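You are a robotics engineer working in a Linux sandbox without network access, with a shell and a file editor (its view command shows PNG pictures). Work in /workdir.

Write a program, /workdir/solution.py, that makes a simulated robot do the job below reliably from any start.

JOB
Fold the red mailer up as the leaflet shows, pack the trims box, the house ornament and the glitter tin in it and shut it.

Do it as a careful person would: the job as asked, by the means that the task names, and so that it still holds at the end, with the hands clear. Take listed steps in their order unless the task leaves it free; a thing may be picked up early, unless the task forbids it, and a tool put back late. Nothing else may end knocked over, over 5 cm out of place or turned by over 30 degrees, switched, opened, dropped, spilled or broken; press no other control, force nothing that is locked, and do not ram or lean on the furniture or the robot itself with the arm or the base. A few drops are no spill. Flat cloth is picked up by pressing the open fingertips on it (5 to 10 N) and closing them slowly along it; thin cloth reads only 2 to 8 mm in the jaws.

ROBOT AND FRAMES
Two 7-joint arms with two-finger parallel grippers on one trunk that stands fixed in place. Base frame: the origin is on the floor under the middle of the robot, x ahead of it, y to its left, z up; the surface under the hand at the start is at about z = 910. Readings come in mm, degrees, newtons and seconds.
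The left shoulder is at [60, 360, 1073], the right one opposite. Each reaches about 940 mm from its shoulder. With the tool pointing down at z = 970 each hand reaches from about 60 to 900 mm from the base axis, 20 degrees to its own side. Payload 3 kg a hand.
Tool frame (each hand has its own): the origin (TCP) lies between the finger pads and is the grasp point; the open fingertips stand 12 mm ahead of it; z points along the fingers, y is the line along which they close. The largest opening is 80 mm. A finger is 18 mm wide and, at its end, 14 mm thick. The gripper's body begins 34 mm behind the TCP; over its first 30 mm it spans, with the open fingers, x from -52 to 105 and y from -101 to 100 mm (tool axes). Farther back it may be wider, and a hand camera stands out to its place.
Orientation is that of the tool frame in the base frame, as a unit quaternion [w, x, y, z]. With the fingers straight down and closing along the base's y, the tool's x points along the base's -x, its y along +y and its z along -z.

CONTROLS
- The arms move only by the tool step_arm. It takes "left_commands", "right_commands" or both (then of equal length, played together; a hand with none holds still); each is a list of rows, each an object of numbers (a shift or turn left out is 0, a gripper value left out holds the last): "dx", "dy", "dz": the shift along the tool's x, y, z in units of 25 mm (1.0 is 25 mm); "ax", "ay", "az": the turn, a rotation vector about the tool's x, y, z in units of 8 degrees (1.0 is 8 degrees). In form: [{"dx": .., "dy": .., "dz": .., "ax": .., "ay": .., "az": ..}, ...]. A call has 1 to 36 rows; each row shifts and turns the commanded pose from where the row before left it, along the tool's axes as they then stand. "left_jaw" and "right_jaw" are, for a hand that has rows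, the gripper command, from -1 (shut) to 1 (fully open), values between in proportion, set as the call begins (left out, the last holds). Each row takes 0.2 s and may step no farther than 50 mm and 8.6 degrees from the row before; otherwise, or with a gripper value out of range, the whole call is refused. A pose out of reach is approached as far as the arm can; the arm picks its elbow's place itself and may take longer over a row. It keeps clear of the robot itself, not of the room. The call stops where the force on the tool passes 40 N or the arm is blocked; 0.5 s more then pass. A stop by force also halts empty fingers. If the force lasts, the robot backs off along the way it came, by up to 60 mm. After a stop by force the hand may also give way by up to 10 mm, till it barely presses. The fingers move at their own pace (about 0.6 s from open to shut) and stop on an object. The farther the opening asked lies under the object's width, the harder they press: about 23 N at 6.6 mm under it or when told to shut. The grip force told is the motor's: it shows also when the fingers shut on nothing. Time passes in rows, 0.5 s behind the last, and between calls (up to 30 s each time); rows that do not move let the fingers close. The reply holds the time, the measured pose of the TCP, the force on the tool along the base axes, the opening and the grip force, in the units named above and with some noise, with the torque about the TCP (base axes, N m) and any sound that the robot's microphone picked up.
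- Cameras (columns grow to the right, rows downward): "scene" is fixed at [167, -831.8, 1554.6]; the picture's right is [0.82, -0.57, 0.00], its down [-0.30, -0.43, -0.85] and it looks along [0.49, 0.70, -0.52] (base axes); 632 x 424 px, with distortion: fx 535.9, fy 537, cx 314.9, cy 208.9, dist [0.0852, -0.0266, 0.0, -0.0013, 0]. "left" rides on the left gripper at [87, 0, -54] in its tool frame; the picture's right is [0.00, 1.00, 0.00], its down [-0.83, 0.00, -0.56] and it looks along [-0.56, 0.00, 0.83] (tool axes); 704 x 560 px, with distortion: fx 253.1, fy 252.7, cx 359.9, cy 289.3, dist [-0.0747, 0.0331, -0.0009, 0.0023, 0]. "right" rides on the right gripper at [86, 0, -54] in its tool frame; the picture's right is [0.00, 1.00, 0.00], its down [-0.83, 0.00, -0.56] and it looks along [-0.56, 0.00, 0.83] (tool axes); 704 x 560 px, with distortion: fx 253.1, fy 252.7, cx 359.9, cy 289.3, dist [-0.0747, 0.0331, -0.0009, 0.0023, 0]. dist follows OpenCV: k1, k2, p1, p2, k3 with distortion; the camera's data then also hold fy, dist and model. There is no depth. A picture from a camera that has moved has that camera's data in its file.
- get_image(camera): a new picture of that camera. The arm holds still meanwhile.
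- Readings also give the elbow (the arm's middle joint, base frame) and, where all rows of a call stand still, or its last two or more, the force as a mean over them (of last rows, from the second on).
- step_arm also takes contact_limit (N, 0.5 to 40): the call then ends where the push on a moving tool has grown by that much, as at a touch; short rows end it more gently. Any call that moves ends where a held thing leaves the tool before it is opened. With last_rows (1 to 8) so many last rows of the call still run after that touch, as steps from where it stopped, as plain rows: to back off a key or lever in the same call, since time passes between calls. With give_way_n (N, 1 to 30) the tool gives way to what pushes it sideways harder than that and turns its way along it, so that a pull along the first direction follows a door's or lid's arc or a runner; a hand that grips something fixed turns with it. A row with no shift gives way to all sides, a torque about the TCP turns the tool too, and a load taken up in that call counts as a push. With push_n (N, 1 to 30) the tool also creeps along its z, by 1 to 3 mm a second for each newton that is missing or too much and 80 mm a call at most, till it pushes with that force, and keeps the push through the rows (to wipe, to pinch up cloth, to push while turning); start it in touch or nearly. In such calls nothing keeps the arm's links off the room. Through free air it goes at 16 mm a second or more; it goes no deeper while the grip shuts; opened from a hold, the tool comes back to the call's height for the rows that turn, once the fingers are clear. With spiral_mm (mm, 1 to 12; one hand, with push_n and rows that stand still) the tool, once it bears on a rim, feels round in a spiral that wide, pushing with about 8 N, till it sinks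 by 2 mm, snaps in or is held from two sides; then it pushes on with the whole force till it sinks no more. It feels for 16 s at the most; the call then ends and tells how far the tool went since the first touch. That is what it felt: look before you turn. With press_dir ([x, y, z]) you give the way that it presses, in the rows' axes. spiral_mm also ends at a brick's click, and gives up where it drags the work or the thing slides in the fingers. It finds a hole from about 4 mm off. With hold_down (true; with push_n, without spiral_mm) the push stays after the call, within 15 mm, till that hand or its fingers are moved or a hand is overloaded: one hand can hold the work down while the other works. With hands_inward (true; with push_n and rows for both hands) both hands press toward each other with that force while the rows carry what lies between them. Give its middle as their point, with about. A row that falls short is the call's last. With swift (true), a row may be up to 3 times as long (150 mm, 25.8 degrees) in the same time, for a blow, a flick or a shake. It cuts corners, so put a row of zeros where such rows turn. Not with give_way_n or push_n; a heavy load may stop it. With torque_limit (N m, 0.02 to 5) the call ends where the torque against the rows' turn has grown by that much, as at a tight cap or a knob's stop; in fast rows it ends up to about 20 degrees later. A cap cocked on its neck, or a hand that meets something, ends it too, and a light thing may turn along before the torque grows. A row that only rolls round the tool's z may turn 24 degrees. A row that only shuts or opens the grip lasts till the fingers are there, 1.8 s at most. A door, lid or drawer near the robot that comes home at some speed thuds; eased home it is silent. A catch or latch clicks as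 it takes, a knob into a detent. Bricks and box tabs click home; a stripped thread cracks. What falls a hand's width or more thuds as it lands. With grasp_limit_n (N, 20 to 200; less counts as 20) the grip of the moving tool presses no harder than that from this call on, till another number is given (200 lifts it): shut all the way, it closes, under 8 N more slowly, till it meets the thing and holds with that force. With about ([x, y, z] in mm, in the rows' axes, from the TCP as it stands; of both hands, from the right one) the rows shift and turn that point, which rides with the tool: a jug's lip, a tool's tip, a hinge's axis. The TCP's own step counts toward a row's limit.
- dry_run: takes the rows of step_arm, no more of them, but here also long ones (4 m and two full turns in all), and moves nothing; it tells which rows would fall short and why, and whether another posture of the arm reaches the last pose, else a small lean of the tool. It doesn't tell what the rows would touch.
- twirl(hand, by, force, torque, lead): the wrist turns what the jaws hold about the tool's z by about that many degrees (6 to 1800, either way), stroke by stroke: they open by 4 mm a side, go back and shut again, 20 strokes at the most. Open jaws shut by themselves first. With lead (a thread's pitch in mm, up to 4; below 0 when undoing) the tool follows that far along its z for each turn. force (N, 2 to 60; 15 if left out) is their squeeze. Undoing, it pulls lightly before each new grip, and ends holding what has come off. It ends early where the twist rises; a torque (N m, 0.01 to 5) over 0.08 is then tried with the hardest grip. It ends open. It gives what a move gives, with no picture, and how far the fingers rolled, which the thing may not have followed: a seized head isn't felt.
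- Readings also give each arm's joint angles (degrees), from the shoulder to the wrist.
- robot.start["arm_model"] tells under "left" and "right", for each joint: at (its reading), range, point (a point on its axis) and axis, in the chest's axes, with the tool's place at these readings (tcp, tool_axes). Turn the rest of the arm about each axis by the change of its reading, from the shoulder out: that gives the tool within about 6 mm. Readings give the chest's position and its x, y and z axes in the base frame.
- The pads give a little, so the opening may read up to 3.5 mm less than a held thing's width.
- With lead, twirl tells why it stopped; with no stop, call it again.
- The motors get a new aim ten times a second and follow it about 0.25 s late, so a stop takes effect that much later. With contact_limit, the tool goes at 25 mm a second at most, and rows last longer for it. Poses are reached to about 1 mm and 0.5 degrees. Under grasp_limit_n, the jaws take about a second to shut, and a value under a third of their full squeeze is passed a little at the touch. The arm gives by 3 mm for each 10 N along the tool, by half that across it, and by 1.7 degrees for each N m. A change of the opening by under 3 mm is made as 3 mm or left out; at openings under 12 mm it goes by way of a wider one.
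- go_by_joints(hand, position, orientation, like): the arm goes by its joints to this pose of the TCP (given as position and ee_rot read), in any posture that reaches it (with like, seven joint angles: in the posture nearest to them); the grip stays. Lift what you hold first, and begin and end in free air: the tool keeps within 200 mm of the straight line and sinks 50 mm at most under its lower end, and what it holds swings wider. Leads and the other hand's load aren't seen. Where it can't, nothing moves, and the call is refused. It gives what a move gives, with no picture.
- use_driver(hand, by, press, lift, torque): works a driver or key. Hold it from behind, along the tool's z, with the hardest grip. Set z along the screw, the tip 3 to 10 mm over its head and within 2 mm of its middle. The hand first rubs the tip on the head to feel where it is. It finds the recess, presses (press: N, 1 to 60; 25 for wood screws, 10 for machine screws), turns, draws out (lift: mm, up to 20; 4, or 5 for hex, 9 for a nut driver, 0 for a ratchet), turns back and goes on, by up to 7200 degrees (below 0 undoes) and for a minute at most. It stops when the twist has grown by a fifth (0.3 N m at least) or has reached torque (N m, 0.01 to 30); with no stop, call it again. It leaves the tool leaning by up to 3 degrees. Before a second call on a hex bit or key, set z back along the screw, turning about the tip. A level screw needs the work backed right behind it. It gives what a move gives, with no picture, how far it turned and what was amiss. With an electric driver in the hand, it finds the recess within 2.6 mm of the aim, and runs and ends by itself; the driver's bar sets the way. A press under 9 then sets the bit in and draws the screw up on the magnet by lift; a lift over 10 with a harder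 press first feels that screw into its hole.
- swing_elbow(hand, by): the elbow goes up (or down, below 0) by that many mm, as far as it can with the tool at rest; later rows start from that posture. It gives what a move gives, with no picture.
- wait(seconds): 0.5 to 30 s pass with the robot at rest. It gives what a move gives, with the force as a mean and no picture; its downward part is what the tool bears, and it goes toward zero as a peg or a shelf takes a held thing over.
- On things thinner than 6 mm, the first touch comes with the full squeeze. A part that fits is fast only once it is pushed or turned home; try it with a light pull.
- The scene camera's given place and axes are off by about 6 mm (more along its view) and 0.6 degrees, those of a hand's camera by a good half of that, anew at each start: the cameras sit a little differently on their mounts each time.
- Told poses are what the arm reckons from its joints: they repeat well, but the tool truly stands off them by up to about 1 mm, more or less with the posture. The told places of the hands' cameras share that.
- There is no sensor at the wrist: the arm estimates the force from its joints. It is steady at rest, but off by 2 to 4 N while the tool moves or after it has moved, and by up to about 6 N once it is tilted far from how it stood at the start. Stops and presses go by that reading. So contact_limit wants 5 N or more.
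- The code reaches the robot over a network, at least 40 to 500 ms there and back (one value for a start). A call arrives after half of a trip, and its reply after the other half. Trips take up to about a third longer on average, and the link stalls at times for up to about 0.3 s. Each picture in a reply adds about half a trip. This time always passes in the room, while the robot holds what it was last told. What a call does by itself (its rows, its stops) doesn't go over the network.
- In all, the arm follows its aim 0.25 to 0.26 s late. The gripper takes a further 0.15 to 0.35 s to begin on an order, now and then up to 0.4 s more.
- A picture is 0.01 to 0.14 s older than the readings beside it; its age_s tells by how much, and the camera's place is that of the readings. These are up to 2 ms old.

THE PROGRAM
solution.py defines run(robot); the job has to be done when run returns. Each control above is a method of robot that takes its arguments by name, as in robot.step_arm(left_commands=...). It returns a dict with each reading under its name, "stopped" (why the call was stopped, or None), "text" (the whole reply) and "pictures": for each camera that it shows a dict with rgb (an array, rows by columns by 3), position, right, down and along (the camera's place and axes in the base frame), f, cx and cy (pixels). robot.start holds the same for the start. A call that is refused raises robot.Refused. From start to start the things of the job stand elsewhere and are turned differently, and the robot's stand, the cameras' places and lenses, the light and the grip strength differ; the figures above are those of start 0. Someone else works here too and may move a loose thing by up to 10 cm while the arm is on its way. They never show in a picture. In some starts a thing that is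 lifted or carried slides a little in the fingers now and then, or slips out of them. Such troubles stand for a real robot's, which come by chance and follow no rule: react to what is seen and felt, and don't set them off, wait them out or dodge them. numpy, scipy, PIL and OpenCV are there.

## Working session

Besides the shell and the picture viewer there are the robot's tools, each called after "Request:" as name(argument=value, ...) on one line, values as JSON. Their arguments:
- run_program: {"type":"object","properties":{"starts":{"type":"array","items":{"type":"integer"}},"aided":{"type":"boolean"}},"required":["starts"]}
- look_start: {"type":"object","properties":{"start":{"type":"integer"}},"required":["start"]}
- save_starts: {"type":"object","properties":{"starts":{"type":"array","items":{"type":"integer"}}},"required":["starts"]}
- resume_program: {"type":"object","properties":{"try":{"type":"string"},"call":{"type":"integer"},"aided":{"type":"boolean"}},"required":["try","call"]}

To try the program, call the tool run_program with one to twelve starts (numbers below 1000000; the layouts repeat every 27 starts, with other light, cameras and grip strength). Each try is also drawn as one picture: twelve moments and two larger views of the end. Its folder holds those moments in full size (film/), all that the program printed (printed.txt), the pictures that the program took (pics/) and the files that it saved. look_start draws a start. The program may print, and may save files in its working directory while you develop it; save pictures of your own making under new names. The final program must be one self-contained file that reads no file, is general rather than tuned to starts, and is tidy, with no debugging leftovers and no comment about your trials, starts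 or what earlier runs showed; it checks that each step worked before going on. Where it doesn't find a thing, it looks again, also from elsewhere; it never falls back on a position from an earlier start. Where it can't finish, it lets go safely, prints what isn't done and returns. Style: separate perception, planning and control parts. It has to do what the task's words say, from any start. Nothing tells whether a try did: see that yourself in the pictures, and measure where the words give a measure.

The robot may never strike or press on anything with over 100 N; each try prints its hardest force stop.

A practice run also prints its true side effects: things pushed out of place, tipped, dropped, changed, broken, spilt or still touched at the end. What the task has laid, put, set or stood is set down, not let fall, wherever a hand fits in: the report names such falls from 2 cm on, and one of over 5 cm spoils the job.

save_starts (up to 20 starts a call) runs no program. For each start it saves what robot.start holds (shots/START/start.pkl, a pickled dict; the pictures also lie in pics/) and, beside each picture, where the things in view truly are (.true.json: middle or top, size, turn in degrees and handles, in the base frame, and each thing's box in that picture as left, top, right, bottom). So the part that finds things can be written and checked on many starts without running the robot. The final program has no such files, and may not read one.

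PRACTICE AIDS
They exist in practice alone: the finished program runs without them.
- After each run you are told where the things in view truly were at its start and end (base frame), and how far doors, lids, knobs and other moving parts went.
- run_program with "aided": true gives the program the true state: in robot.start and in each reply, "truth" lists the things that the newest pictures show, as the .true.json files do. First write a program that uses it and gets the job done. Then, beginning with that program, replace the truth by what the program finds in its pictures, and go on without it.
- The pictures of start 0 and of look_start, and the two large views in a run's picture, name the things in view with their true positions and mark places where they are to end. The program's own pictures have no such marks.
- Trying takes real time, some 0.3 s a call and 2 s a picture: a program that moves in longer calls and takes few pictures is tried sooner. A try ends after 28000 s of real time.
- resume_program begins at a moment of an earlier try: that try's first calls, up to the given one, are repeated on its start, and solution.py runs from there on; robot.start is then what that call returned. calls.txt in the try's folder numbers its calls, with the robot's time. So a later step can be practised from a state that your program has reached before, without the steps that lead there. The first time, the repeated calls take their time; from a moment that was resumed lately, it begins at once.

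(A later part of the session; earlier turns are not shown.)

Request:
resume_program(try="118_start50", call=641, aided=true)

```text
start 50: the program ran to its end; ended at 1009 s after 3 calls; force stops 0; side effects: mailer front is still touched; picture: runs/126_start50/film.png
truly, at the start (base frame, mm): red mailer middle [628.0, 181.0, 911.0], turned -97.0 degrees; trims box middle [765.0, -148.0, 919.0], turned 122.0 degrees; red mailer inside top [632.0, 181.0, 913.0], turned -97.0 degrees; house ornament middle [514.0, -57.0, 919.0], turned -169.0 degrees; glitter tin middle [560.0, -164.0, 919.0], turned 8.0 degrees; red mailer front wall middle [541.0, 193.0, 911.0], turned to 0.0 degrees (shut 90.0, open 0.0); snowy tree middle [618.0, -310.0, 957.0], turned -90.0 degrees; red mailer left front ear middle [557.0, 310.0, 911.0], turned to -0.0 degrees (shut 90.0, open 0.0); snowy tree middle [565.0, -257.0, 957.0], turned -90.0 degrees; blue window gable middle [531.0, -379.0, 975.0], turned -135.0 degrees; red door gable middle [502.0, -350.0, 975.0], turned -135.0 degrees; window wall middle [472.0, -320.0, 949.0], turned -135.0 degrees; red mailer right front ear middle [527.0, 75.0, 911.0], turned to -0.0 degrees (shut 90.0, open 0.0); red mailer left outer wall middle [645.0, 313.0, 911.0], turned to -0.0 degrees (shut 90.0, open 0.0); window wall middle [442.0, -290.0, 949.0], turned -135.0 degrees; red mailer left wall top middle [650.0, 350.0, 911.0], turned to 0.0 degrees (shut 90.0, open 0.0)
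truly, at the end (base frame, mm): red mailer middle [560.0, 102.0, 911.0], turned -90.0 degrees; trims box middle [565.0, 157.0, 922.0], turned 87.0 degrees; red mailer inside top [564.0, 102.0, 913.0], turned -90.0 degrees; house ornament middle [565.0, 48.0, 922.0], turned -88.0 degrees; glitter tin middle [558.0, 102.0, 922.0], turned 150.0 degrees; red mailer front wall middle [506.0, 101.0, 945.0], turned to 90.0 degrees (shut 90.0, open 0.0); red mailer left front ear middle [530.0, 197.0, 944.0], turned to 89.5 degrees (shut 90.0, open 0.0); red mailer left inner wall middle [560.0, 193.0, 946.0], turned to 90.5 degrees (shut 90.0, open 0.0); red mailer left wall top middle [560.0, 197.0, 980.0], turned to 88.9 degrees (shut 90.0, open 0.0); red mailer left outer wall middle [560.0, 200.0, 946.0], turned to 89.6 degrees (shut 90.0, open 0.0); red mailer left back ear middle [590.0, 197.0, 944.0], turned to 89.5 degrees (shut 90.0, open 0.0); red mailer right lid wing middle [592.0, 15.0, 1033.0], turned to 91.6 degrees (shut 90.0, open 0.0); red mailer back wall middle [615.0, 102.0, 946.0], turned to 89.1 degrees (shut 90.0, open 0.0); red mailer right wall top middle [560.0, 6.0, 980.0], turned to 89.6 degrees (shut 90.0, open 0.0); red mailer left lid wing middle [592.0, 188.0, 1033.0], turned to 91.0 degrees (shut 90.0, open 0.0); red mailer lid middle [617.0, 102.0, 1032.0], turned to -1.3 degrees (shut 90.0, open 0.0)
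truly, parts that move: red mailer front wall turns from 90 (shut) to 0 (open) degrees: 0 at the start, 0 to 90 on the way, 90 at the end; red mailer left front ear turns from 90 (shut) to 0 (open) degrees: -0 at the start, -0 to 89.5 on the way, 89.5 at the end; red mailer right front ear turns from 90 (shut) to 0 (open) degrees: -0 at the start, -0 to -0 on the way, -0 at the end; red mailer left outer wall turns from 90 (shut) to 0 (open) degrees: -0 at the start, -0 to 89.6 on the way, 89.6 at the end; red mailer left wall top turns from 90 (shut) to 0 (open) degrees: 0 at the start, 0 to 88.9 on the way, 88.9 at the end; red mailer right lid wing turns from 90 (shut) to 0 (open) degrees: 171.6 at the start, 91.6 to 171.6 on the way, 91.6 at the end; red mailer left inner wall turns from 90 (shut) to 0 (open) degrees: 90.5 at the start, 90.5 to 90.5 on the way, 90.5 at the end; red mailer right wall top turns from 90 (shut) to 0 (open) degrees: 89.6 at the start, 89.6 to 89.6 on the way, 89.6 at the end
[[563.8, -85.6, 1052.0], [2.4, -2.1, -1.1], 80.0, [506.0, 142.4, 963.0], [3.2, 1.1, 1.9], 2.6]
red mailer [560.0, 102.0, 912.0] -90.0 0
trims box [565.0, 157.0, 922.0] 87.0 0
house ornament [565.0, 48.0, 922.0] -88.0 0
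glitter tin [558.0, 102.0, 922.0] 150.0 0
```

```bash
cd /workdir && cat src/p4_poses.py
```

```text
# =================================================================================================
# Planning: tool poses in the mailer's frame, written for the right hand and the right side
# =================================================================================================

LOOKOUTS = (placed((160, -110, 235), downward(-45, 35)), placed((130, -130, 280), downward(-75, 25)))
LOBBY = (240, -85, 185)                          # a place where the hand can turn freely
FRONT_PAD = (-HALF_FINGER, 0, TIP)               # the fingertips' edge on the side without camera
REAR_PAD = (HALF_FINGER, 0, TIP)                 # and the one on the camera's side


def folded(*creases):
    """The move of the last panel in a chain of (crease, angle)."""
    pose = np.eye(4)
    for name, angle in creases:
        pose = pose @ crease_turn(name if name in PANELS else f"right {name}", angle)
    return pose


def sweep(start, end, step):
    """Angles from the start to the end, no more than a step apart."""
    return np.linspace(start, end, int(np.ceil(abs(end - start) / step)) + 1)


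def tipped(roll, pivot, pitch=0.0):
    """The mailer rolled up about the line u = pivot, and pitched up about its front crease."""
    return turn("y", roll * np.sign(pivot), (pivot, 0, 0)) @ turn("x", pitch, (0, FRONT_V, 0))


BASE_HOLD = placed((58, 25, CARD), downward(-90, -15), FRONT_PAD)
MIDDLE_HOLD = placed((30, -12, CARD), downward(-90, 2), REAR_PAD)
FLAP_HOLD = placed((205, 0, CARD), downward(0, 15), REAR_PAD)
TOP_HOLD = turn("y", -8, (96, 0, 70.9)) @ placed((96, 0, 70.9), pointing((-1, 0, 0), (0, 0, 1)), FRONT_PAD)

FRONT_FINGER = (HALF_FINGER, OPEN / 2, TIP)


def front_lift(angle, gap=0.0):
    """One open finger behind the front wall; while that lies flat, it comes from under the rim."""
    lean = np.interp(angle, (15, 60), (40, 3))
    slope, overlap = min(lean, 90 - angle), np.interp(angle, (15, 50), (15.5, 12.5))
    rim = apply(folded(("front", angle)), (80, FRONT_V - FRONT_HEIGHT, -gap))
    return placed(rim + overlap * np.array([0, sin(slope), -cos(slope)]),
                  turn("x", lean) @ downward(0, 25), FRONT_FINGER)


def front_pinch(u, angle, height=34.0, pitch=0.0):
    """The front wall between the fingers, from above."""
    return folded(("front", angle - 90)) @ placed((u, FRONT_V, CARD / 2 + height), downward(0, pitch))


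def wing_pinch(bend, lag=0.0, skew=5.0, v=183.0):
    """A wing between the fingers, from the side, in the lid's frame."""
    axes = turn("x", -lag) @ turn("z", skew) @ pointing((-1, 0, 0), (0, 1, 0))
    return folded(("wing", bend)) @ placed((113, v, CARD / 2), axes)


def lid_lever(angle):
    """One open finger, from the side, behind the wing of a lid that is in line with the back wall."""
    axes = turn("y", -9) @ turn("x", min(angle, 90)) @ wing_pinch(0)
    return placed(apply(folded(("back", angle)), (116, BACK_V + 121, 0)), axes, (-HALF_FINGER, OPEN / 2, 0))


def back_press(angle):
    """The shut fingers on the outside of the back wall."""
    return placed(apply(folded(("back", angle)), (30, BACK_V + 59, 0)), downward(90, 8), FRONT_PAD)


def back_ear_pinch(angle, wall, skew=38.0):
    axes = turn("z", -skew) @ pointing((0, -1, 0), (1, 0, 0))
    return folded(("back", wall), ("back ear", angle)) @ placed((137, 100, CARD / 2), axes)


def front_ear_pinch(angle, wall):
    axes = pointing((0, 1, 0), (-1, 0, 0))
    return folded(("front", wall), ("front ear", angle)) @ placed((130, -100, CARD / 2), axes)


def ear_press(wall, angle):
    """The back of one open finger on the outside of the "front" or "back" wall's ear."""
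    ear = folded((wall, 87), (f"{wall} ear", angle))
    if wall == "back":
        axes = downward(-90, np.interp(angle, (100, 150), (37, 42)), -10)
        return placed(apply(ear, (EAR_U + 28, BACK_V + 49, 0)), axes, (-HALF_FINGER, OPEN / 2 + FINGER, TIP))
    return placed(apply(ear, (EAR_U + 32, FRONT_V - 45, 0)), downward(-90, -3, -15),
                  (HALF_FINGER, OPEN / 2 + FINGER, TIP))


ROLL_OPENING = 50.0


def side_roll(angle):
    """The inner fingertip behind the side flap, whose end points that far round from the counter.
    Up to 90 degrees the whole flap rises; from there on its inner wall rolls in."""
    lean = np.interp(angle, (0, 55, 130, 180, 200), (55, 40, 40, 10, 0))
    axes = downward(-90, np.interp(angle, (70, 110), (0, 18)), -lean)
    v = np.interp(angle, (65, 100, 150, 200), (0, -18, -18, -7))
    if angle <= 90:
        finger = (np.interp(angle, (70, 90), (0, HALF_FINGER)), ROLL_OPENING / 2 + FINGER, TIP)
        return placed(apply(folded(("outer", angle)), (OUTER_U + 122, v, 0)), axes, finger)
    hinge = flat_pose(OUTER_U - np.interp(angle, (90, 180), (0, 4)), v, 69.4, 0) @ turn("y", -angle)
    radius = np.interp(angle, (90, 125, 150, 180, 240), (52, 48, 35, 31, 45))
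    finger = (HALF_FINGER, ROLL_OPENING / 2 + np.interp(angle + lean, (165, 185), (FINGER, 0)), TIP)
    return placed(apply(hinge, (radius, 0, -CARD / 2)), axes, finger)


def side_catch(roll, pivot, angle, gap):
    """The fingertip that far under the side flap of a mailer that is rolled up."""
    point = apply(tipped(roll, pivot) @ folded(("outer", angle)), (OUTER_U + 122, 0, -gap))
    return placed(point, side_roll(roll + angle), (0, ROLL_OPENING / 2 + FINGER, TIP))


def side_pinch(opening, z, pitch=9.0):
    """The rolled side wall between the fingers, the outer one on its outer face."""
    return placed((100.5 - opening / 2, -2.5, z), downward(-90, pitch))


def lid_prop(angle):
    """The shut fingers behind the top of the upright lid, which leans with the back wall."""
    return placed((35, BACK_V + CARD / 2 + 206 * cos(angle) / sin(angle), 207), downward(-90, 28), REAR_PAD)


SIDE_HOLD = placed((95.5, -32, 56), downward(-90, 28))      # leans away from the lid's folded flaps


def wing_press(angle):
    """The tip of one open finger on the outside of the wing of the upright lid."""
    wing = folded(("back", np.interp(angle, (60, 120), (89.5, 87.5))),
                  ("lid", np.interp(angle, (0, 15, 60, 110, 170), (0, 4, 2, -3, -9))), ("wing", angle))
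    axes = downward(-90, np.interp(angle, (0, 140), (0, 40)), -18)
    tip = np.array(corners((-HALF_FINGER, HALF_FINGER), (OPEN / 2, OPEN / 2 + FINGER), (TIP,)))
    stand_off = (apply(axes, tip - tip.mean(0)) @ wing[:3, 2]).max()
    point = apply(wing, (WING_U + np.interp(angle, (0, 90), (42, 36)), LID_V + 56, -stand_off))
    return placed(point, axes, tip.mean(0))


def tuck_pinch(lid, angle):
    """The tuck flap between the fingers, which come from the front rather than from straight above."""
    axes = turn("x", max(15 - lid - angle, 0)) @ pointing((0, -1, 0), (1, 0, 0))
    return folded(("back", 89), ("lid", lid), ("tuck", angle)) @ placed((0, TUCK_V + 44, CARD / 2), axes)


STRADDLE = 36.0                                  # the opening with which the fingers take the lid's corner


def tuck_steer(lid, angle):
    """The front finger on the tuck flap. As that folds, the rear one comes to lie on the lid."""
    tuck = folded(("back", 89), ("lid", lid), ("tuck", angle))
    axes = downward(0, 0, max(lid + angle / 2 - 91, 12))
    tip = np.array([(0, STRADDLE / 2, TIP), (0, STRADDLE / 2 + FINGER, TIP)])
    stand_off = (apply(axes, tip - tip[0]) @ tuck[:3, 2]).max()
    return placed(apply(tuck, (0, TUCK_V + 31, -stand_off)), axes, tip[0])


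def lid_press(angle):
    """The rear finger on top of the lid, while the front one moves out in front of the box."""
    point = apply(folded(("back", 89), ("lid", angle)), (0, TUCK_V - np.interp(angle, (64, 78), (31, 17)), 0))
    return placed(point, downward(0, 0, np.interp(angle, (64, 74), (29, 8))), (0, -STRADDLE / 2, TIP))


def closing_stroke(lid, tuck):
    """From a lid and a tuck flap at these angles to the shut box, with the flap inside the front wall."""
    folding = [(lid - 2 + (51 - lid) * k, tuck - 3 + (118 - tuck) * k * (0.8 + 0.2 * k)) for k in sweep(0, 1, 1 / 24)]
    entering = [(49 + 15 * k, 115 - 3 * k) for k in sweep(0.1, 1, 0.1)]
    return [*itertools.starmap(tuck_steer, folding + entering),
            *map(lid_press, (*sweep(65, 77, 1.5), *sweep(78, 93, 0.9)))]


def fold_reached(pose, tool_point, wall):
    """How far the "front" or "back" wall is folded while that point of the tool presses on it."""
    _, v, z = apply(pose, tool_point)
    return bearing(v - BACK_V if wall == "back" else FRONT_V - v, z - CARD / 2) + 1.5


SLOTS = {"trims box": -1, "house ornament": 1, "glitter tin": 0}
SLOT_U = 55.5


def slot_pose(side):
    """Where a thing is let go. The hand is wider than the box, so it leans in for the outer two,
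    which come to stand on their inner edges."""
    if not side:
        return shift(0, -2, 21.3)
    return turn("y", -20 * side, (29 * side, 0, CARD)) @ shift(54 * side, 3, CARD + 3.5)
```

Request:
resume_program(try="118_start50", call=644, aided=true)

```text
start 50: the program ran to its end; ended at 1013 s after 3 calls; force stops 0; side effects: mailer flap is still touched; picture: runs/127_start50/film.png
truly, at the start (base frame, mm): red mailer middle [628.0, 181.0, 911.0], turned -97.0 degrees; trims box middle [765.0, -148.0, 919.0], turned 122.0 degrees; red mailer inside top [632.0, 181.0, 913.0], turned -97.0 degrees; house ornament middle [514.0, -57.0, 919.0], turned -169.0 degrees; glitter tin middle [560.0, -164.0, 919.0], turned 8.0 degrees; red mailer front wall middle [541.0, 193.0, 911.0], turned to 0.0 degrees (shut 90.0, open 0.0); snowy tree middle [618.0, -310.0, 957.0], turned -90.0 degrees; red mailer left front ear middle [557.0, 310.0, 911.0], turned to -0.0 degrees (shut 90.0, open 0.0); snowy tree middle [565.0, -257.0, 957.0], turned -90.0 degrees; blue window gable middle [531.0, -379.0, 975.0], turned -135.0 degrees; red door gable middle [502.0, -350.0, 975.0], turned -135.0 degrees; window wall middle [472.0, -320.0, 949.0], turned -135.0 degrees; red mailer right front ear middle [527.0, 75.0, 911.0], turned to -0.0 degrees (shut 90.0, open 0.0); red mailer left outer wall middle [645.0, 313.0, 911.0], turned to -0.0 degrees (shut 90.0, open 0.0); window wall middle [442.0, -290.0, 949.0], turned -135.0 degrees; red mailer left wall top middle [650.0, 350.0, 911.0], turned to 0.0 degrees (shut 90.0, open 0.0)
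truly, at the end (base frame, mm): red mailer middle [500.0, 141.0, 922.0], turned -89.0 degrees; trims box middle [510.0, 189.0, 931.0], turned 98.0 degrees; red mailer inside top [504.0, 141.0, 923.0], turned -89.0 degrees; house ornament middle [518.0, 83.0, 930.0], turned -80.0 degrees; glitter tin middle [528.0, 136.0, 927.0], turned 158.0 degrees; red mailer lid middle [582.0, 143.0, 1028.0], turned to -2.9 degrees (shut 90.0, open 0.0); red mailer tuck flap middle [604.0, 143.0, 1108.0], turned to -0.8 degrees (shut 90.0, open 0.0); red mailer left lid wing middle [555.0, 229.0, 1035.0], turned to 90.6 degrees (shut 90.0, open 0.0); red mailer right lid wing middle [559.0, 56.0, 1035.0], turned to 91.1 degrees (shut 90.0, open 0.0); red mailer front wall middle [453.0, 140.0, 966.0], turned to 89.3 degrees (shut 90.0, open 0.0); red mailer left wall top middle [511.0, 237.0, 989.0], turned to 88.8 degrees (shut 90.0, open 0.0); red mailer right wall top middle [516.0, 46.0, 989.0], turned to 89.5 degrees (shut 90.0, open 0.0); red mailer back wall middle [560.0, 142.0, 945.0], turned to 89.0 degrees (shut 90.0, open 0.0); red mailer left inner wall middle [504.0, 233.0, 956.0], turned to 90.6 degrees (shut 90.0, open 0.0); red mailer left front ear middle [474.0, 236.0, 961.0], turned to 89.5 degrees (shut 90.0, open 0.0); red mailer right inner wall middle [509.0, 50.0, 956.0], turned to 89.9 degrees (shut 90.0, open 0.0)
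truly, parts that move: red mailer front wall turns from 90 (shut) to 0 (open) degrees: 0 at the start, 0 to 90.8 on the way, 89.3 at the end; red mailer left front ear turns from 90 (shut) to 0 (open) degrees: -0 at the start, -0 to 89.5 on the way, 89.5 at the end; red mailer right front ear turns from 90 (shut) to 0 (open) degrees: -0 at the start, -0 to -0 on the way, -0 at the end; red mailer left outer wall turns from 90 (shut) to 0 (open) degrees: -0 at the start, -0 to 89.6 on the way, 89.6 at the end; red mailer left wall top turns from 90 (shut) to 0 (open) degrees: 0 at the start, 0 to 88.9 on the way, 88.8 at the end; red mailer right lid wing turns from 90 (shut) to 0 (open) degrees: 171.6 at the start, 91.1 to 171.6 on the way, 91.1 at the end; red mailer left inner wall turns from 90 (shut) to 0 (open) degrees: 90.5 at the start, 90.5 to 90.6 on the way, 90.6 at the end; red mailer right wall top turns from 90 (shut) to 0 (open) degrees: 89.6 at the start, 89.5 to 89.6 on the way, 89.5 at the end
[[563.7, -85.6, 1052.2], [1.6, -0.4, -1.9], 80.0, [505.4, 142.9, 1072.8], [0.7, -0.4, -0.8], 29.8]
red mailer [500.0, 141.0, 922.0] -89.0 12
trims box [510.0, 189.0, 931.0] 98.0 12
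house ornament [518.0, 83.0, 930.0] -80.0 12
glitter tin [528.0, 136.0, 927.0] 158.0 12
```

```bash
cd /workdir && for d in runs/*/; do f=$d/log.txt; [ -f $f ] && grep -q MOVED $f && echo "$d $(awk '/^== [0-9]/{s=$2} /MOVED/{printf "[step %s: %s] ", s, substr($0,1,90)}' $f | cut -c1-330)"; done | tail -60
```

```text
runs/096_start3/ [step 1:   .#27 MOVED red mailer [546  32 912 -87] -> [550  94 911 -90   0] since 25] [step 3:   .#87 MOVED red mailer [550  94 912 -89] -> [ 550   73 1007  -89   28] since 85] [step 3:   .#91 MOVED red mailer [ 550   73 1007  -90] -> [544  93 938 -89  29] since 89] [step 3:   .#99 MOVED red mailer [544  92 941 -89] -> [550  92 
runs/096_start6/ [step 1:   .#24 MOVED trims box [ 731 -155  919 -157] -> [ 728 -151  951 -157    0] since 23] [step 1:   .#27 MOVED trims box [ 728 -151  951 -157] -> [ 722 -207  950  153    0] since 24] [step 1:   .#28 MOVED trims box [ 722 -207  950  153] -> [ 720 -213  921  153    0] since 27] [step 1:   .#42 MOVED house ornament [ 606 -186 
runs/098_start1/ [step 1:   .#27 MOVED red mailer [615  40 911 -69] -> [597  60 912 -90   0] since 25] [step 3:   .#83 MOVED red mailer [597  60 912 -89] -> [571  62 912 -90   0] since 82] [step 3:   .#104 MOVED red mailer [570  62 912 -90] -> [ 570   41 1007  -90   27] since 102] [step 3:   .#108 MOVED red mailer [ 570   41 1007  -90] -> [564  
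runs/098_start15/ [step 1:   .#24 MOVED glitter tin [ 771 -133  919  156] -> [ 764 -135  949  156    0] since 23] [step 1:   .#27 MOVED glitter tin [ 764 -135  949  156] -> [ 748 -160  949  150    0] since 24] [step 1:   .#28 MOVED glitter tin [ 748 -160  949  150] -> [ 755 -160  919  150    0] since 27] [step 1:   .#46 MOVED red mailer [728 100 
runs/098_start22/ [step 1:   .#24 MOVED trims box [ 730 -215  919   94] -> [ 727 -215  951   94    0] since 23] [step 1:   .#27 MOVED trims box [ 727 -215  951   94] -> [ 714 -301  951   90    0] since 24] [step 1:   .#28 MOVED trims box [ 714 -301  951   90] -> [ 716 -300  920   90    0] since 27] [step 1:   .#47 MOVED red mailer [647 -16 911   
runs/098_start4/ [step 1:   .#27 MOVED red mailer [636 121 911 -96] -> [598 144 911 -90   0] since 25] [step 3:   .#83 MOVED red mailer [599 145 912 -89] -> [572 144 912 -90   0] since 82] [step 3:   .#104 MOVED red mailer [572 144 912 -90] -> [ 571  124 1007  -90   28] since 102] [step 3:   .#108 MOVED red mailer [ 571  124 1007  -90] -> [565 1
runs/098_start5/ [step 1:   .#24 MOVED trims box [ 744 -135  919  100] -> [ 742 -136  950  100    0] since 23] [step 1:   .#27 MOVED trims box [ 742 -136  950  100] -> [ 734 -179  950   90    0] since 24] [step 1:   .#28 MOVED trims box [ 734 -179  950   90] -> [ 737 -179  920   90    0] since 27] [step 1:   .#39 MOVED house ornament [ 531 -139 
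runs/098_start6/ [step 1:   .#26 MOVED trims box [ 734 -163  919 -159] -> [ 732 -159  950 -159    1] since 25] [step 1:   .#29 MOVED trims box [ 732 -159  950 -159] -> [ 717 -176  950  152    1] since 26] [step 1:   .#30 MOVED trims box [ 717 -176  950  152] -> [ 716 -182  919  152    1] since 29] [step 1:   .#44 MOVED house ornament [ 606 -186 
runs/098_start8/ [step 1:   .#27 MOVED red mailer [592 109 911 -80] -> [598 155 911 -90   0] since 25] [step 3:   .#83 MOVED red mailer [600 155 912 -89] -> [573 153 912 -90   0] since 82] [step 3:   .#104 MOVED red mailer [573 153 911 -90] -> [ 572  134 1007  -90   28] since 102] [step 3:   .#108 MOVED red mailer [ 571  134 1007  -90] -> [566 1
runs/098_start9/ [step 1:   .#32 MOVED red mailer [557 135 912 -86] -> [550 179 911 -89   0] since 30] [step 3:   .#93 MOVED red mailer [553 179 912 -89] -> [ 552  158 1007  -89   28] since 91] [step 3:   .#97 MOVED red mailer [ 552  159 1007  -89] -> [546 179 938 -89  29] since 95] [step 3:   .#105 MOVED red mailer [545 178 941 -89] -> [551 178
runs/099_start15/ [step 7:   .#386 MOVED red mailer [708 160 913 -83] -> [622 157 913 -90   1] since 384] [step 7:   .#420 MOVED red mailer [621 156 912 -90] -> [621 146 955 -90  26] since 418] [step 7:   .#423 MOVED red mailer [622 146 955 -90] -> [622 156 912 -90   0] since 421] 
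runs/100_start11/ [step 1:   .#24 MOVED glitter tin [477  36 919 -18] -> [475  35 951 -18   1] since 23] [step 1:   .#27 MOVED glitter tin [475  35 951 -18] -> [657 -83 952  60   1] since 24] [step 1:   .#28 MOVED glitter tin [657 -83 952  60] -> [657 -81 920  60   1] since 27] [step 1:   .#46 MOVED red mailer [ 644  201  911 -108] -> [552 195 91
runs/100_start12/ [step 1:   .#27 MOVED red mailer [ 626  159  911 -101] -> [554 180 912 -90   0] since 25] [step 3:   .#88 MOVED red mailer [553 179 912 -89] -> [ 552  161 1007  -89   28] since 86] [step 3:   .#92 MOVED red mailer [ 552  161 1007  -89] -> [547 180 938 -89  29] since 90] [step 3:   .#100 MOVED red mailer [544 180 941 -89] -> [551
runs/100_start13/ [step 1:   .#27 MOVED red mailer [665 128 912 -57] -> [600 155 911 -90   0] since 25] [step 3:   .#84 MOVED red mailer [600 155 912 -90] -> [573 156 912 -90   0] since 83] [step 3:   .#105 MOVED red mailer [573 156 912 -90] -> [ 572  136 1007  -90   28] since 103] [step 3:   .#109 MOVED red mailer [ 572  136 1007  -90] -> [566 1
runs/100_start14/ [step 1:   .#27 MOVED red mailer [ 617   53  911 -106] -> [551  69 911 -91   0] since 25] [step 3:   .#88 MOVED red mailer [552  69 912 -90] -> [ 550   49 1007  -90   28] since 86] [step 3:   .#92 MOVED red mailer [ 550   49 1007  -90] -> [544  71 938 -90  29] since 90] [step 3:   .#100 MOVED red mailer [542  71 940 -90] -> [548
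runs/100_start17/ [step 1:   .#24 MOVED glitter tin [ 638 -143  919 -151] -> [ 638 -143  951 -151    0] since 23] [step 1:   .#27 MOVED glitter tin [ 638 -143  951 -151] -> [ 685 -202  951 -106    0] since 24] [step 1:   .#28 MOVED glitter tin [ 685 -202  951 -106] -> [ 686 -201  919 -105    0] since 27] [step 1:   .#46 MOVED red mailer [667  76 
runs/100_start18/ [step 1:   .#27 MOVED red mailer [578 135 912 -74] -> [553 180 911 -89   0] since 25] [step 3:   .#88 MOVED red mailer [553 181 912 -89] -> [ 552  160 1007  -89   28] since 86] [step 3:   .#92 MOVED red mailer [ 552  160 1007  -89] -> [545 181 938 -89  29] since 90] [step 3:   .#100 MOVED red mailer [541 181 940 -89] -> [547 181
runs/100_start19/ [step 1:   .#24 MOVED glitter tin [ 601 -100  919 -154] -> [ 599 -100  951 -154    0] since 23] [step 1:   .#27 MOVED glitter tin [ 599 -100  951 -154] -> [ 636 -141  951 -106    0] since 24] [step 1:   .#28 MOVED glitter tin [ 636 -141  951 -106] -> [ 636 -141  921 -106    0] since 27] [step 1:   .#46 MOVED red mailer [ 689  21
runs/100_start20/ [step 1:   .#24 MOVED house ornament [503 -93 919  23] -> [503 -96 951  23   0] since 23] [step 1:   .#27 MOVED house ornament [503 -96 951  23] -> [ 515 -160  951  -90    0] since 24] [step 1:   .#28 MOVED house ornament [ 515 -160  951  -90] -> [ 516 -161  920  -90    0] since 27] [step 1:   .#46 MOVED red mailer [583 141 912 
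runs/103_start13/ [step 8:   .#416 MOVED trims box [ 809 -215  919   -9] -> [ 811 -262  919   19    0] since 414] [step 8:   .#435 MOVED glitter tin [ 723 -197  919 -149] -> [ 720 -193  950 -149    1] since 434] [step 8:   .#438 MOVED glitter tin [ 720 -193  950 -149] -> [ 682 -122  951  -62    1] since 435] [step 8:   .#439 MOVED glitter tin [ 6
runs/104_start13/ [step 8:   .#415 MOVED trims box [ 809 -215  919   -9] -> [ 805 -244  919   -9    0] since 414] [step 8:   .#433 MOVED trims box [ 804 -246  919    6] -> [ 800 -241  949    6    0] since 432] [step 8:   .#436 MOVED trims box [ 800 -241  949    6] -> [721 -84 950 103   0] since 433] [step 8:   .#437 MOVED trims box [721 -84 950 1
runs/105_start10/ [step 1:   .#27 MOVED red mailer [645 164 911 -99] -> [598 200 911 -90   0] since 25] [step 3:   .#84 MOVED red mailer [598 200 912 -90] -> [572 199 912 -90   0] since 83] [step 3:   .#105 MOVED red mailer [570 198 912 -90] -> [ 570  178 1007  -90   28] since 103] [step 3:   .#109 MOVED red mailer [ 570  178 1007  -90] -> [564 1
runs/105_start16/ [step 1:   .#24 MOVED house ornament [ 514 -196  919  136] -> [ 512 -198  951  136    0] since 23] [step 1:   .#27 MOVED house ornament [ 512 -198  951  136] -> [ 486 -260  951   90    0] since 24] [step 1:   .#28 MOVED house ornament [ 486 -260  951   90] -> [ 486 -260  920   90    1] since 27] [step 1:   .#46 MOVED red mailer 
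runs/105_start21/ [step 1:   .#27 MOVED red mailer [ 643   94  912 -112] -> [601 139 912 -91   0] since 25] [step 3:   .#83 MOVED red mailer [601 139 912 -90] -> [571 141 912 -90   0] since 82] [step 3:   .#104 MOVED red mailer [571 141 911 -90] -> [ 570  121 1007  -90   28] since 102] [step 3:   .#108 MOVED red mailer [ 570  122 1007  -90] -> [5
runs/105_start23/ [step 1:   .#24 MOVED house ornament [ 514  -57  919 -169] -> [ 515  -59  951 -169    0] since 23] [step 1:   .#27 MOVED house ornament [ 515  -59  951 -169] -> [697 -61 950 135   0] since 24] [step 1:   .#28 MOVED house ornament [697 -61 950 135] -> [698 -59 920 135   0] since 27] [step 1:   .#46 MOVED red mailer [628 181 911 -
runs/105_start24/ [step 1:   .#24 MOVED glitter tin [670 -57 919  79] -> [670 -58 951  79   0] since 23] [step 1:   .#27 MOVED glitter tin [670 -58 951  79] -> [ 706 -140  951  -15    0] since 24] [step 1:   .#28 MOVED glitter tin [ 706 -140  951  -15] -> [ 707 -140  921  -15    0] since 27] [step 1:   .#46 MOVED red mailer [680 163 912  37] -> [
runs/105_start27/ [step 1:   .#24 MOVED house ornament [480 -79 919 -33] -> [481 -77 951 -33   0] since 23] [step 1:   .#27 MOVED house ornament [481 -77 951 -33] -> [688 401 951 -90   0] since 24] [step 1:   .#28 MOVED house ornament [688 401 951 -90] -> [686 401 920 -91   0] since 27] [step 1:   .#46 MOVED red mailer [593 109 911 -66] -> [505  
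runs/105_start3/ [step 1:   .#27 MOVED red mailer [544  33 911 -87] -> [549 100 911 -90   0] since 25] [step 3:   .#89 MOVED red mailer [550 100 912 -89] -> [ 549   80 1007  -89   28] since 87] [step 3:   .#93 MOVED red mailer [ 549   80 1007  -89] -> [544 100 938 -89  29] since 91] [step 3:   .#101 MOVED red mailer [539 102 940 -90] -> [546 102
runs/105_start7/ [step 1:   .#24 MOVED trims box [ 624 -202  919  -88] -> [ 621 -203  950  -88    1] since 23] [step 1:   .#27 MOVED trims box [ 621 -203  950  -88] -> [ 676 -220  950  -90    1] since 24] [step 1:   .#28 MOVED trims box [ 676 -220  950  -90] -> [ 676 -220  919  -90    1] since 27] [step 1:   .#42 MOVED glitter tin [ 800 -136  91
runs/107_start27/ [step 7:   .#383 MOVED red mailer [513  68 912 -92] -> [513  57 955 -92  25] since 381] [step 7:   .#386 MOVED red mailer [513  57 955 -92] -> [513  69 912 -92   0] since 384] [step 8:   .#436 MOVED trims box [ 669 -226  919   83] -> [ 674 -227  950   83    0] since 435] [step 8:   .#438 MOVED trims box [ 674 -227  950   83] -> 
runs/108_start10/ [step 1:   .#33 MOVED red mailer [643 162 912 -99] -> [598 199 911 -90   0] since 31] [step 1:   .#53 MOVED trims box [ 772 -156  920  -30] -> [ 770 -155  952  -30    2] since 52] [step 1:   .#56 MOVED trims box [ 770 -155  952  -30] -> [ 758 -180  952  -58    2] since 53] [step 1:   .#57 MOVED trims box [ 758 -180  952  -58] ->
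runs/108_start13/ [step 1:   .#33 MOVED red mailer [665 127 911 -57] -> [600 155 911 -90   0] since 31] [step 1:   .#53 MOVED trims box [ 809 -211  919  -18] -> [ 804 -217  949  -18    0] since 52] [step 1:   .#56 MOVED trims box [ 804 -217  949  -18] -> [ 784 -276  948 -101    0] since 53] [step 1:   .#57 MOVED trims box [ 784 -276  948 -101] ->
runs/108_start15/ [step 1:   .#30 MOVED glitter tin [ 771 -134  919  156] -> [ 765 -134  950  156    0] since 29] [step 1:   .#33 MOVED glitter tin [ 765 -134  950  156] -> [ 749 -161  950  150    0] since 30] [step 1:   .#34 MOVED glitter tin [ 749 -161  950  150] -> [ 756 -160  921  150    0] since 33] [step 1:   .#52 MOVED red mailer [728 101 
runs/108_start2/ [step 1:   .#33 MOVED red mailer [630 126 911 -91] -> [553 149 911 -89   0] since 31] [step 1:   .#43 MOVED trims box [798 -95 919  25] -> [835 -59 919  32   0] since 41] [step 1:   .#45 MOVED trims box [837 -58 919  32] -> [819 -83 919  32   0] since 44] [step 1:   .#62 MOVED trims box [815 -80 919  54] -> [806 -74 948  54   0]
runs/108_start25/ [step 1:   .#32 MOVED red mailer [531 156 911 -90] -> [547 193 911 -90   0] since 31] [step 1:   .#54 MOVED glitter tin [ 695 -149  919  128] -> [ 694 -150  952  128    0] since 53] [step 1:   .#57 MOVED glitter tin [ 694 -150  952  128] -> [ 713 -240  951   90    1] since 54] [step 1:   .#58 MOVED glitter tin [ 713 -240  951   
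runs/108_start26/ [step 1:   .#30 MOVED house ornament [ 494 -200  919   75] -> [ 491 -199  951   75    0] since 29] [step 1:   .#33 MOVED house ornament [ 491 -199  951   75] -> [ 492 -237  986  -45    0] since 30] [step 1:   .#34 MOVED house ornament [ 492 -237  986  -45] -> [ 492 -238  951  -45    0] since 33] [step 1:   .#35 MOVED house ornam
runs/108_start27/ [step 1:   .#30 MOVED house ornament [480 -79 919 -33] -> [479 -81 951 -33   0] since 29] [step 1:   .#33 MOVED house ornament [479 -81 951 -33] -> [ 646 -342  950   44    0] since 30] [step 1:   .#34 MOVED house ornament [ 646 -342  950   44] -> [ 645 -341  920   44    0] since 33] [step 1:   .#52 MOVED red mailer [593 109 911 
runs/108_start3/ [step 1:   .#33 MOVED red mailer [544  33 911 -87] -> [550 100 912 -90   0] since 31] [step 1:   .#53 MOVED trims box [ 801 -124  919  152] -> [ 714 -216  919  146    0] since 51] [step 1:   .#69 MOVED trims box [ 716 -212  919  130] -> [ 716 -212  951  130    0] since 68] [step 1:   .#72 MOVED trims box [ 716 -212  951  130] ->
runs/109_start31/ [step 1:   .#33 MOVED red mailer [635 120 911 -96] -> [599 154 912 -90   0] since 31] [step 3:   .#90 MOVED red mailer [599 154 912 -90] -> [570 155 912 -90   0] since 89] [step 3:   .#111 MOVED red mailer [570 155 911 -91] -> [ 569  134 1007  -91   28] since 109] [step 3:   .#115 MOVED red mailer [ 569  134 1007  -91] -> [563 1
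runs/109_start32/ [step 1:   .#27 MOVED trims box [ 745 -137  919   99] -> [ 686 -140  919  100    0] since 25] [step 1:   .#28 MOVED trims box [ 686 -140  919  100] -> [ 668 -141  919  100    0] since 27] [step 1:   .#50 MOVED trims box [ 668 -140  919  105] -> [ 668 -141  951  105    0] since 49] [step 1:   .#54 MOVED trims box [ 668 -141  951 
runs/109_start33/ [step 1:   .#30 MOVED trims box [ 733 -161  919 -175] -> [ 733 -161  950 -175    0] since 29] [step 1:   .#34 MOVED trims box [ 733 -161  950 -175] -> [ 717 -199  951  135    0] since 30] [step 1:   .#35 MOVED trims box [ 717 -199  951  135] -> [ 716 -199  919  135    0] since 34] [step 1:   .#54 MOVED red mailer [607  72 912  3
runs/109_start35/ [step 1:   .#33 MOVED red mailer [591 109 912 -81] -> [596 141 912 -89   0] since 31] [step 3:   .#89 MOVED red mailer [596 141 912 -89] -> [573 140 912 -90   0] since 88] [step 3:   .#110 MOVED red mailer [572 140 912 -90] -> [ 571  120 1007  -90   28] since 108] [step 3:   .#114 MOVED red mailer [ 571  121 1007  -90] -> [566 1
runs/109_start36/ [step 1:   .#38 MOVED red mailer [558 134 911 -87] -> [552 179 912 -90   0] since 36] [step 3:   .#100 MOVED red mailer [554 179 912 -89] -> [ 553  159 1007  -90   28] since 98] [step 3:   .#104 MOVED red mailer [ 553  159 1007  -90] -> [547 180 939 -89  29] since 102] [step 3:   .#112 MOVED red mailer [545 181 941 -90] -> [552 
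runs/109_start38/ [step 1:   .#30 MOVED glitter tin [477  35 919 -19] -> [476  34 951 -19   1] since 29] [step 1:   .#34 MOVED glitter tin [476  34 951 -19] -> [ 640 -122  951   59    1] since 30] [step 1:   .#35 MOVED glitter tin [ 640 -122  951   59] -> [ 639 -121  920   60    0] since 34] [step 1:   .#53 MOVED red mailer [ 645  202  911 -108] 
runs/109_start39/ [step 1:   .#33 MOVED red mailer [ 626  158  912 -101] -> [551 195 911 -90   0] since 31] [step 1:   .#46 MOVED house ornament [ 526 -164  919  -55] -> [ 530 -158  949  -55    0] since 45] [step 1:   .#50 MOVED house ornament [ 530 -158  949  -55] -> [ 511 -123  949  -20    0] since 46] [step 1:   .#51 MOVED house ornament [ 511
runs/109_start41/ [step 1:   .#33 MOVED red mailer [ 618   52  911 -106] -> [553  80 912 -91   0] since 31] [step 3:   .#94 MOVED red mailer [551  80 912 -90] -> [ 550   60 1006  -91   28] since 92] [step 3:   .#98 MOVED red mailer [ 550   59 1007  -91] -> [545  81 938 -90  29] since 96] [step 3:   .#106 MOVED red mailer [544  80 940 -90] -> [550
runs/109_start44/ [step 1:   .#30 MOVED glitter tin [ 637 -145  919 -151] -> [ 637 -146  951 -151    1] since 29] [step 1:   .#34 MOVED glitter tin [ 637 -146  951 -151] -> [ 705 -200  951  120    1] since 30] [step 1:   .#35 MOVED glitter tin [ 705 -200  951  120] -> [ 705 -201  920  120    1] since 34] [step 1:   .#53 MOVED red mailer [666  74 
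runs/109_start45/ [step 1:   .#33 MOVED red mailer [576 134 911 -74] -> [551 194 912 -90   0] since 31] [step 3:   .#94 MOVED red mailer [552 194 912 -89] -> [ 552  174 1007  -90   28] since 92] [step 3:   .#98 MOVED red mailer [ 552  173 1007  -90] -> [546 194 938 -89  29] since 96] [step 3:   .#106 MOVED red mailer [544 194 941 -90] -> [551 194
runs/109_start46/ [step 1:   .#30 MOVED glitter tin [ 599 -100  919 -153] -> [ 598 -101  951 -153    0] since 29] [step 1:   .#34 MOVED glitter tin [ 598 -101  951 -153] -> [ 636 -159  951  165    0] since 30] [step 1:   .#35 MOVED glitter tin [ 636 -159  951  165] -> [ 636 -160  920  164    0] since 34] [step 1:   .#53 MOVED red mailer [ 688  21
runs/109_start47/ [step 1:   .#30 MOVED house ornament [501 -93 919  24] -> [503 -96 951  24   0] since 29] [step 1:   .#34 MOVED house ornament [503 -96 951  24] -> [ 512 -160  950  -90    0] since 30] [step 1:   .#35 MOVED house ornament [ 512 -160  950  -90] -> [ 516 -161  920  -90    0] since 34] [step 1:   .#53 MOVED red mailer [583 140 911 
runs/111_start38/ [step 12:   .#646 MOVED red mailer [577 100 911 -90] -> [559  99 911 -90   0] since 645] [step 12:   .#646 MOVED trims box [583 156 922  88] -> [565 155 922  88   0] since 645] [step 12:   .#646 MOVED house ornament [579  45 922 -89] -> [561  44 922 -89   0] since 645] [step 12:   .#646 MOVED glitter tin [576 100 922  60] -> [55
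runs/112_start41/ [step 8:   .#443 MOVED trims box [ 737 -216  919  -52] -> [ 734 -217  950  -52    0] since 442] [step 8:   .#445 MOVED trims box [ 734 -217  950  -52] -> [ 721 -130 1081  -90    7] since 443] [step 8:   .#449 MOVED trims box [ 721 -130 1082  -90] -> [ 735 -217  951  -52    0] since 447] [step 8:   .#450 MOVED trims box [ 735 -21
runs/113_start41/ [step 8:   .#443 MOVED trims box [ 737 -216  919  -51] -> [ 735 -218  951  -51    0] since 442] [step 8:   .#446 MOVED red mailer [568  80 911 -90] -> [596 115 965 -95  90] since 443] [step 8:   .#446 MOVED trims box [ 735 -218  951  -51] -> [ 723 -140 1025  -93   69] since 443] [step 8:   .#447 MOVED trims box [ 723 -140 1025  
runs/114_start41/ [step 8:   .#443 MOVED trims box [ 737 -216  919  -51] -> [ 734 -217  951  -51    0] since 442] [step 8:   .#447 MOVED trims box [ 734 -217  951  -51] -> [ 766 -198 1075 -109   81] since 443] [step 8:   .#451 MOVED trims box [ 766 -198 1076 -110] -> [ 736 -216  919  -51    0] since 449] [step 8:   .#485 MOVED trims box [ 735 -21
runs/115_start41/ [step 8:   .#443 MOVED trims box [ 736 -216  919  -51] -> [ 735 -217  950  -51    0] since 442] [step 8:   .#447 MOVED trims box [ 735 -217  950  -51] -> [ 768 -195 1075  -90   79] since 443] [step 8:   .#448 MOVED trims box [ 768 -195 1075  -90] -> [ 762 -195  950  -90   88] since 447] 
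runs/116_start41/ [step 8:   .#443 MOVED trims box [ 737 -216  919  -51] -> [ 734 -218  950  -51    0] since 442] [step 8:   .#447 MOVED trims box [ 734 -218  950  -51] -> [ 767 -195 1074  -90   79] since 443] [step 8:   .#448 MOVED trims box [ 767 -195 1074  -90] -> [ 758 -195  950  -90   92] since 447] [step 8:   .#487 MOVED trims box [ 759 -19
runs/117_start41/ [step 8:   .#443 MOVED trims box [ 736 -215  919  -51] -> [ 734 -217  950  -51    0] since 442] [step 8:   .#446 MOVED trims box [ 734 -217  950  -51] -> [ 572  116 1016  -90   20] since 443] [step 8:   .#447 MOVED trims box [ 572  116 1016  -90] -> [ 569  101 1016  -90   20] since 446] [step 8:   .#448 MOVED trims box [ 569  10
runs/119_start50/ [step 1:   .#30 MOVED house ornament [ 512  -57  919 -169] -> [ 513  -60  951 -169    0] since 29] [step 1:   .#34 MOVED house ornament [ 513  -60  951 -169] -> [ 657 -140  951  -90    0] since 30] [step 1:   .#35 MOVED house ornament [ 657 -140  951  -90] -> [ 654 -140  919  -90    0] since 34] [step 1:   .#53 MOVED red mailer 
runs/119_start55/ [step 1:   .#33 MOVED red mailer [616  41 911 -70] -> [600  61 911 -90   0] since 31] [step 1:   .#46 MOVED house ornament [ 811 -136  919  -51] -> [ 805 -140  950  -51    1] since 45] [step 1:   .#50 MOVED house ornament [ 805 -140  950  -51] -> [ 720 -227  950  -33    1] since 46] [step 1:   .#51 MOVED house ornament [ 720 -22
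runs/121_start50/ [step 11:   .#593 MOVED red mailer [562 189 912 -90] -> [560 102 912 -90   0] since 591] [step 11:   .#593 MOVED trims box [568 244 922  87] -> [566 157 922  88   0] since 591] [step 11:   .#593 MOVED house ornament [567 136 922 -88] -> [566  49 922 -88   0] since 591] [step 11:   .#593 MOVED glitter tin [561 189 922 149] -> [55
```

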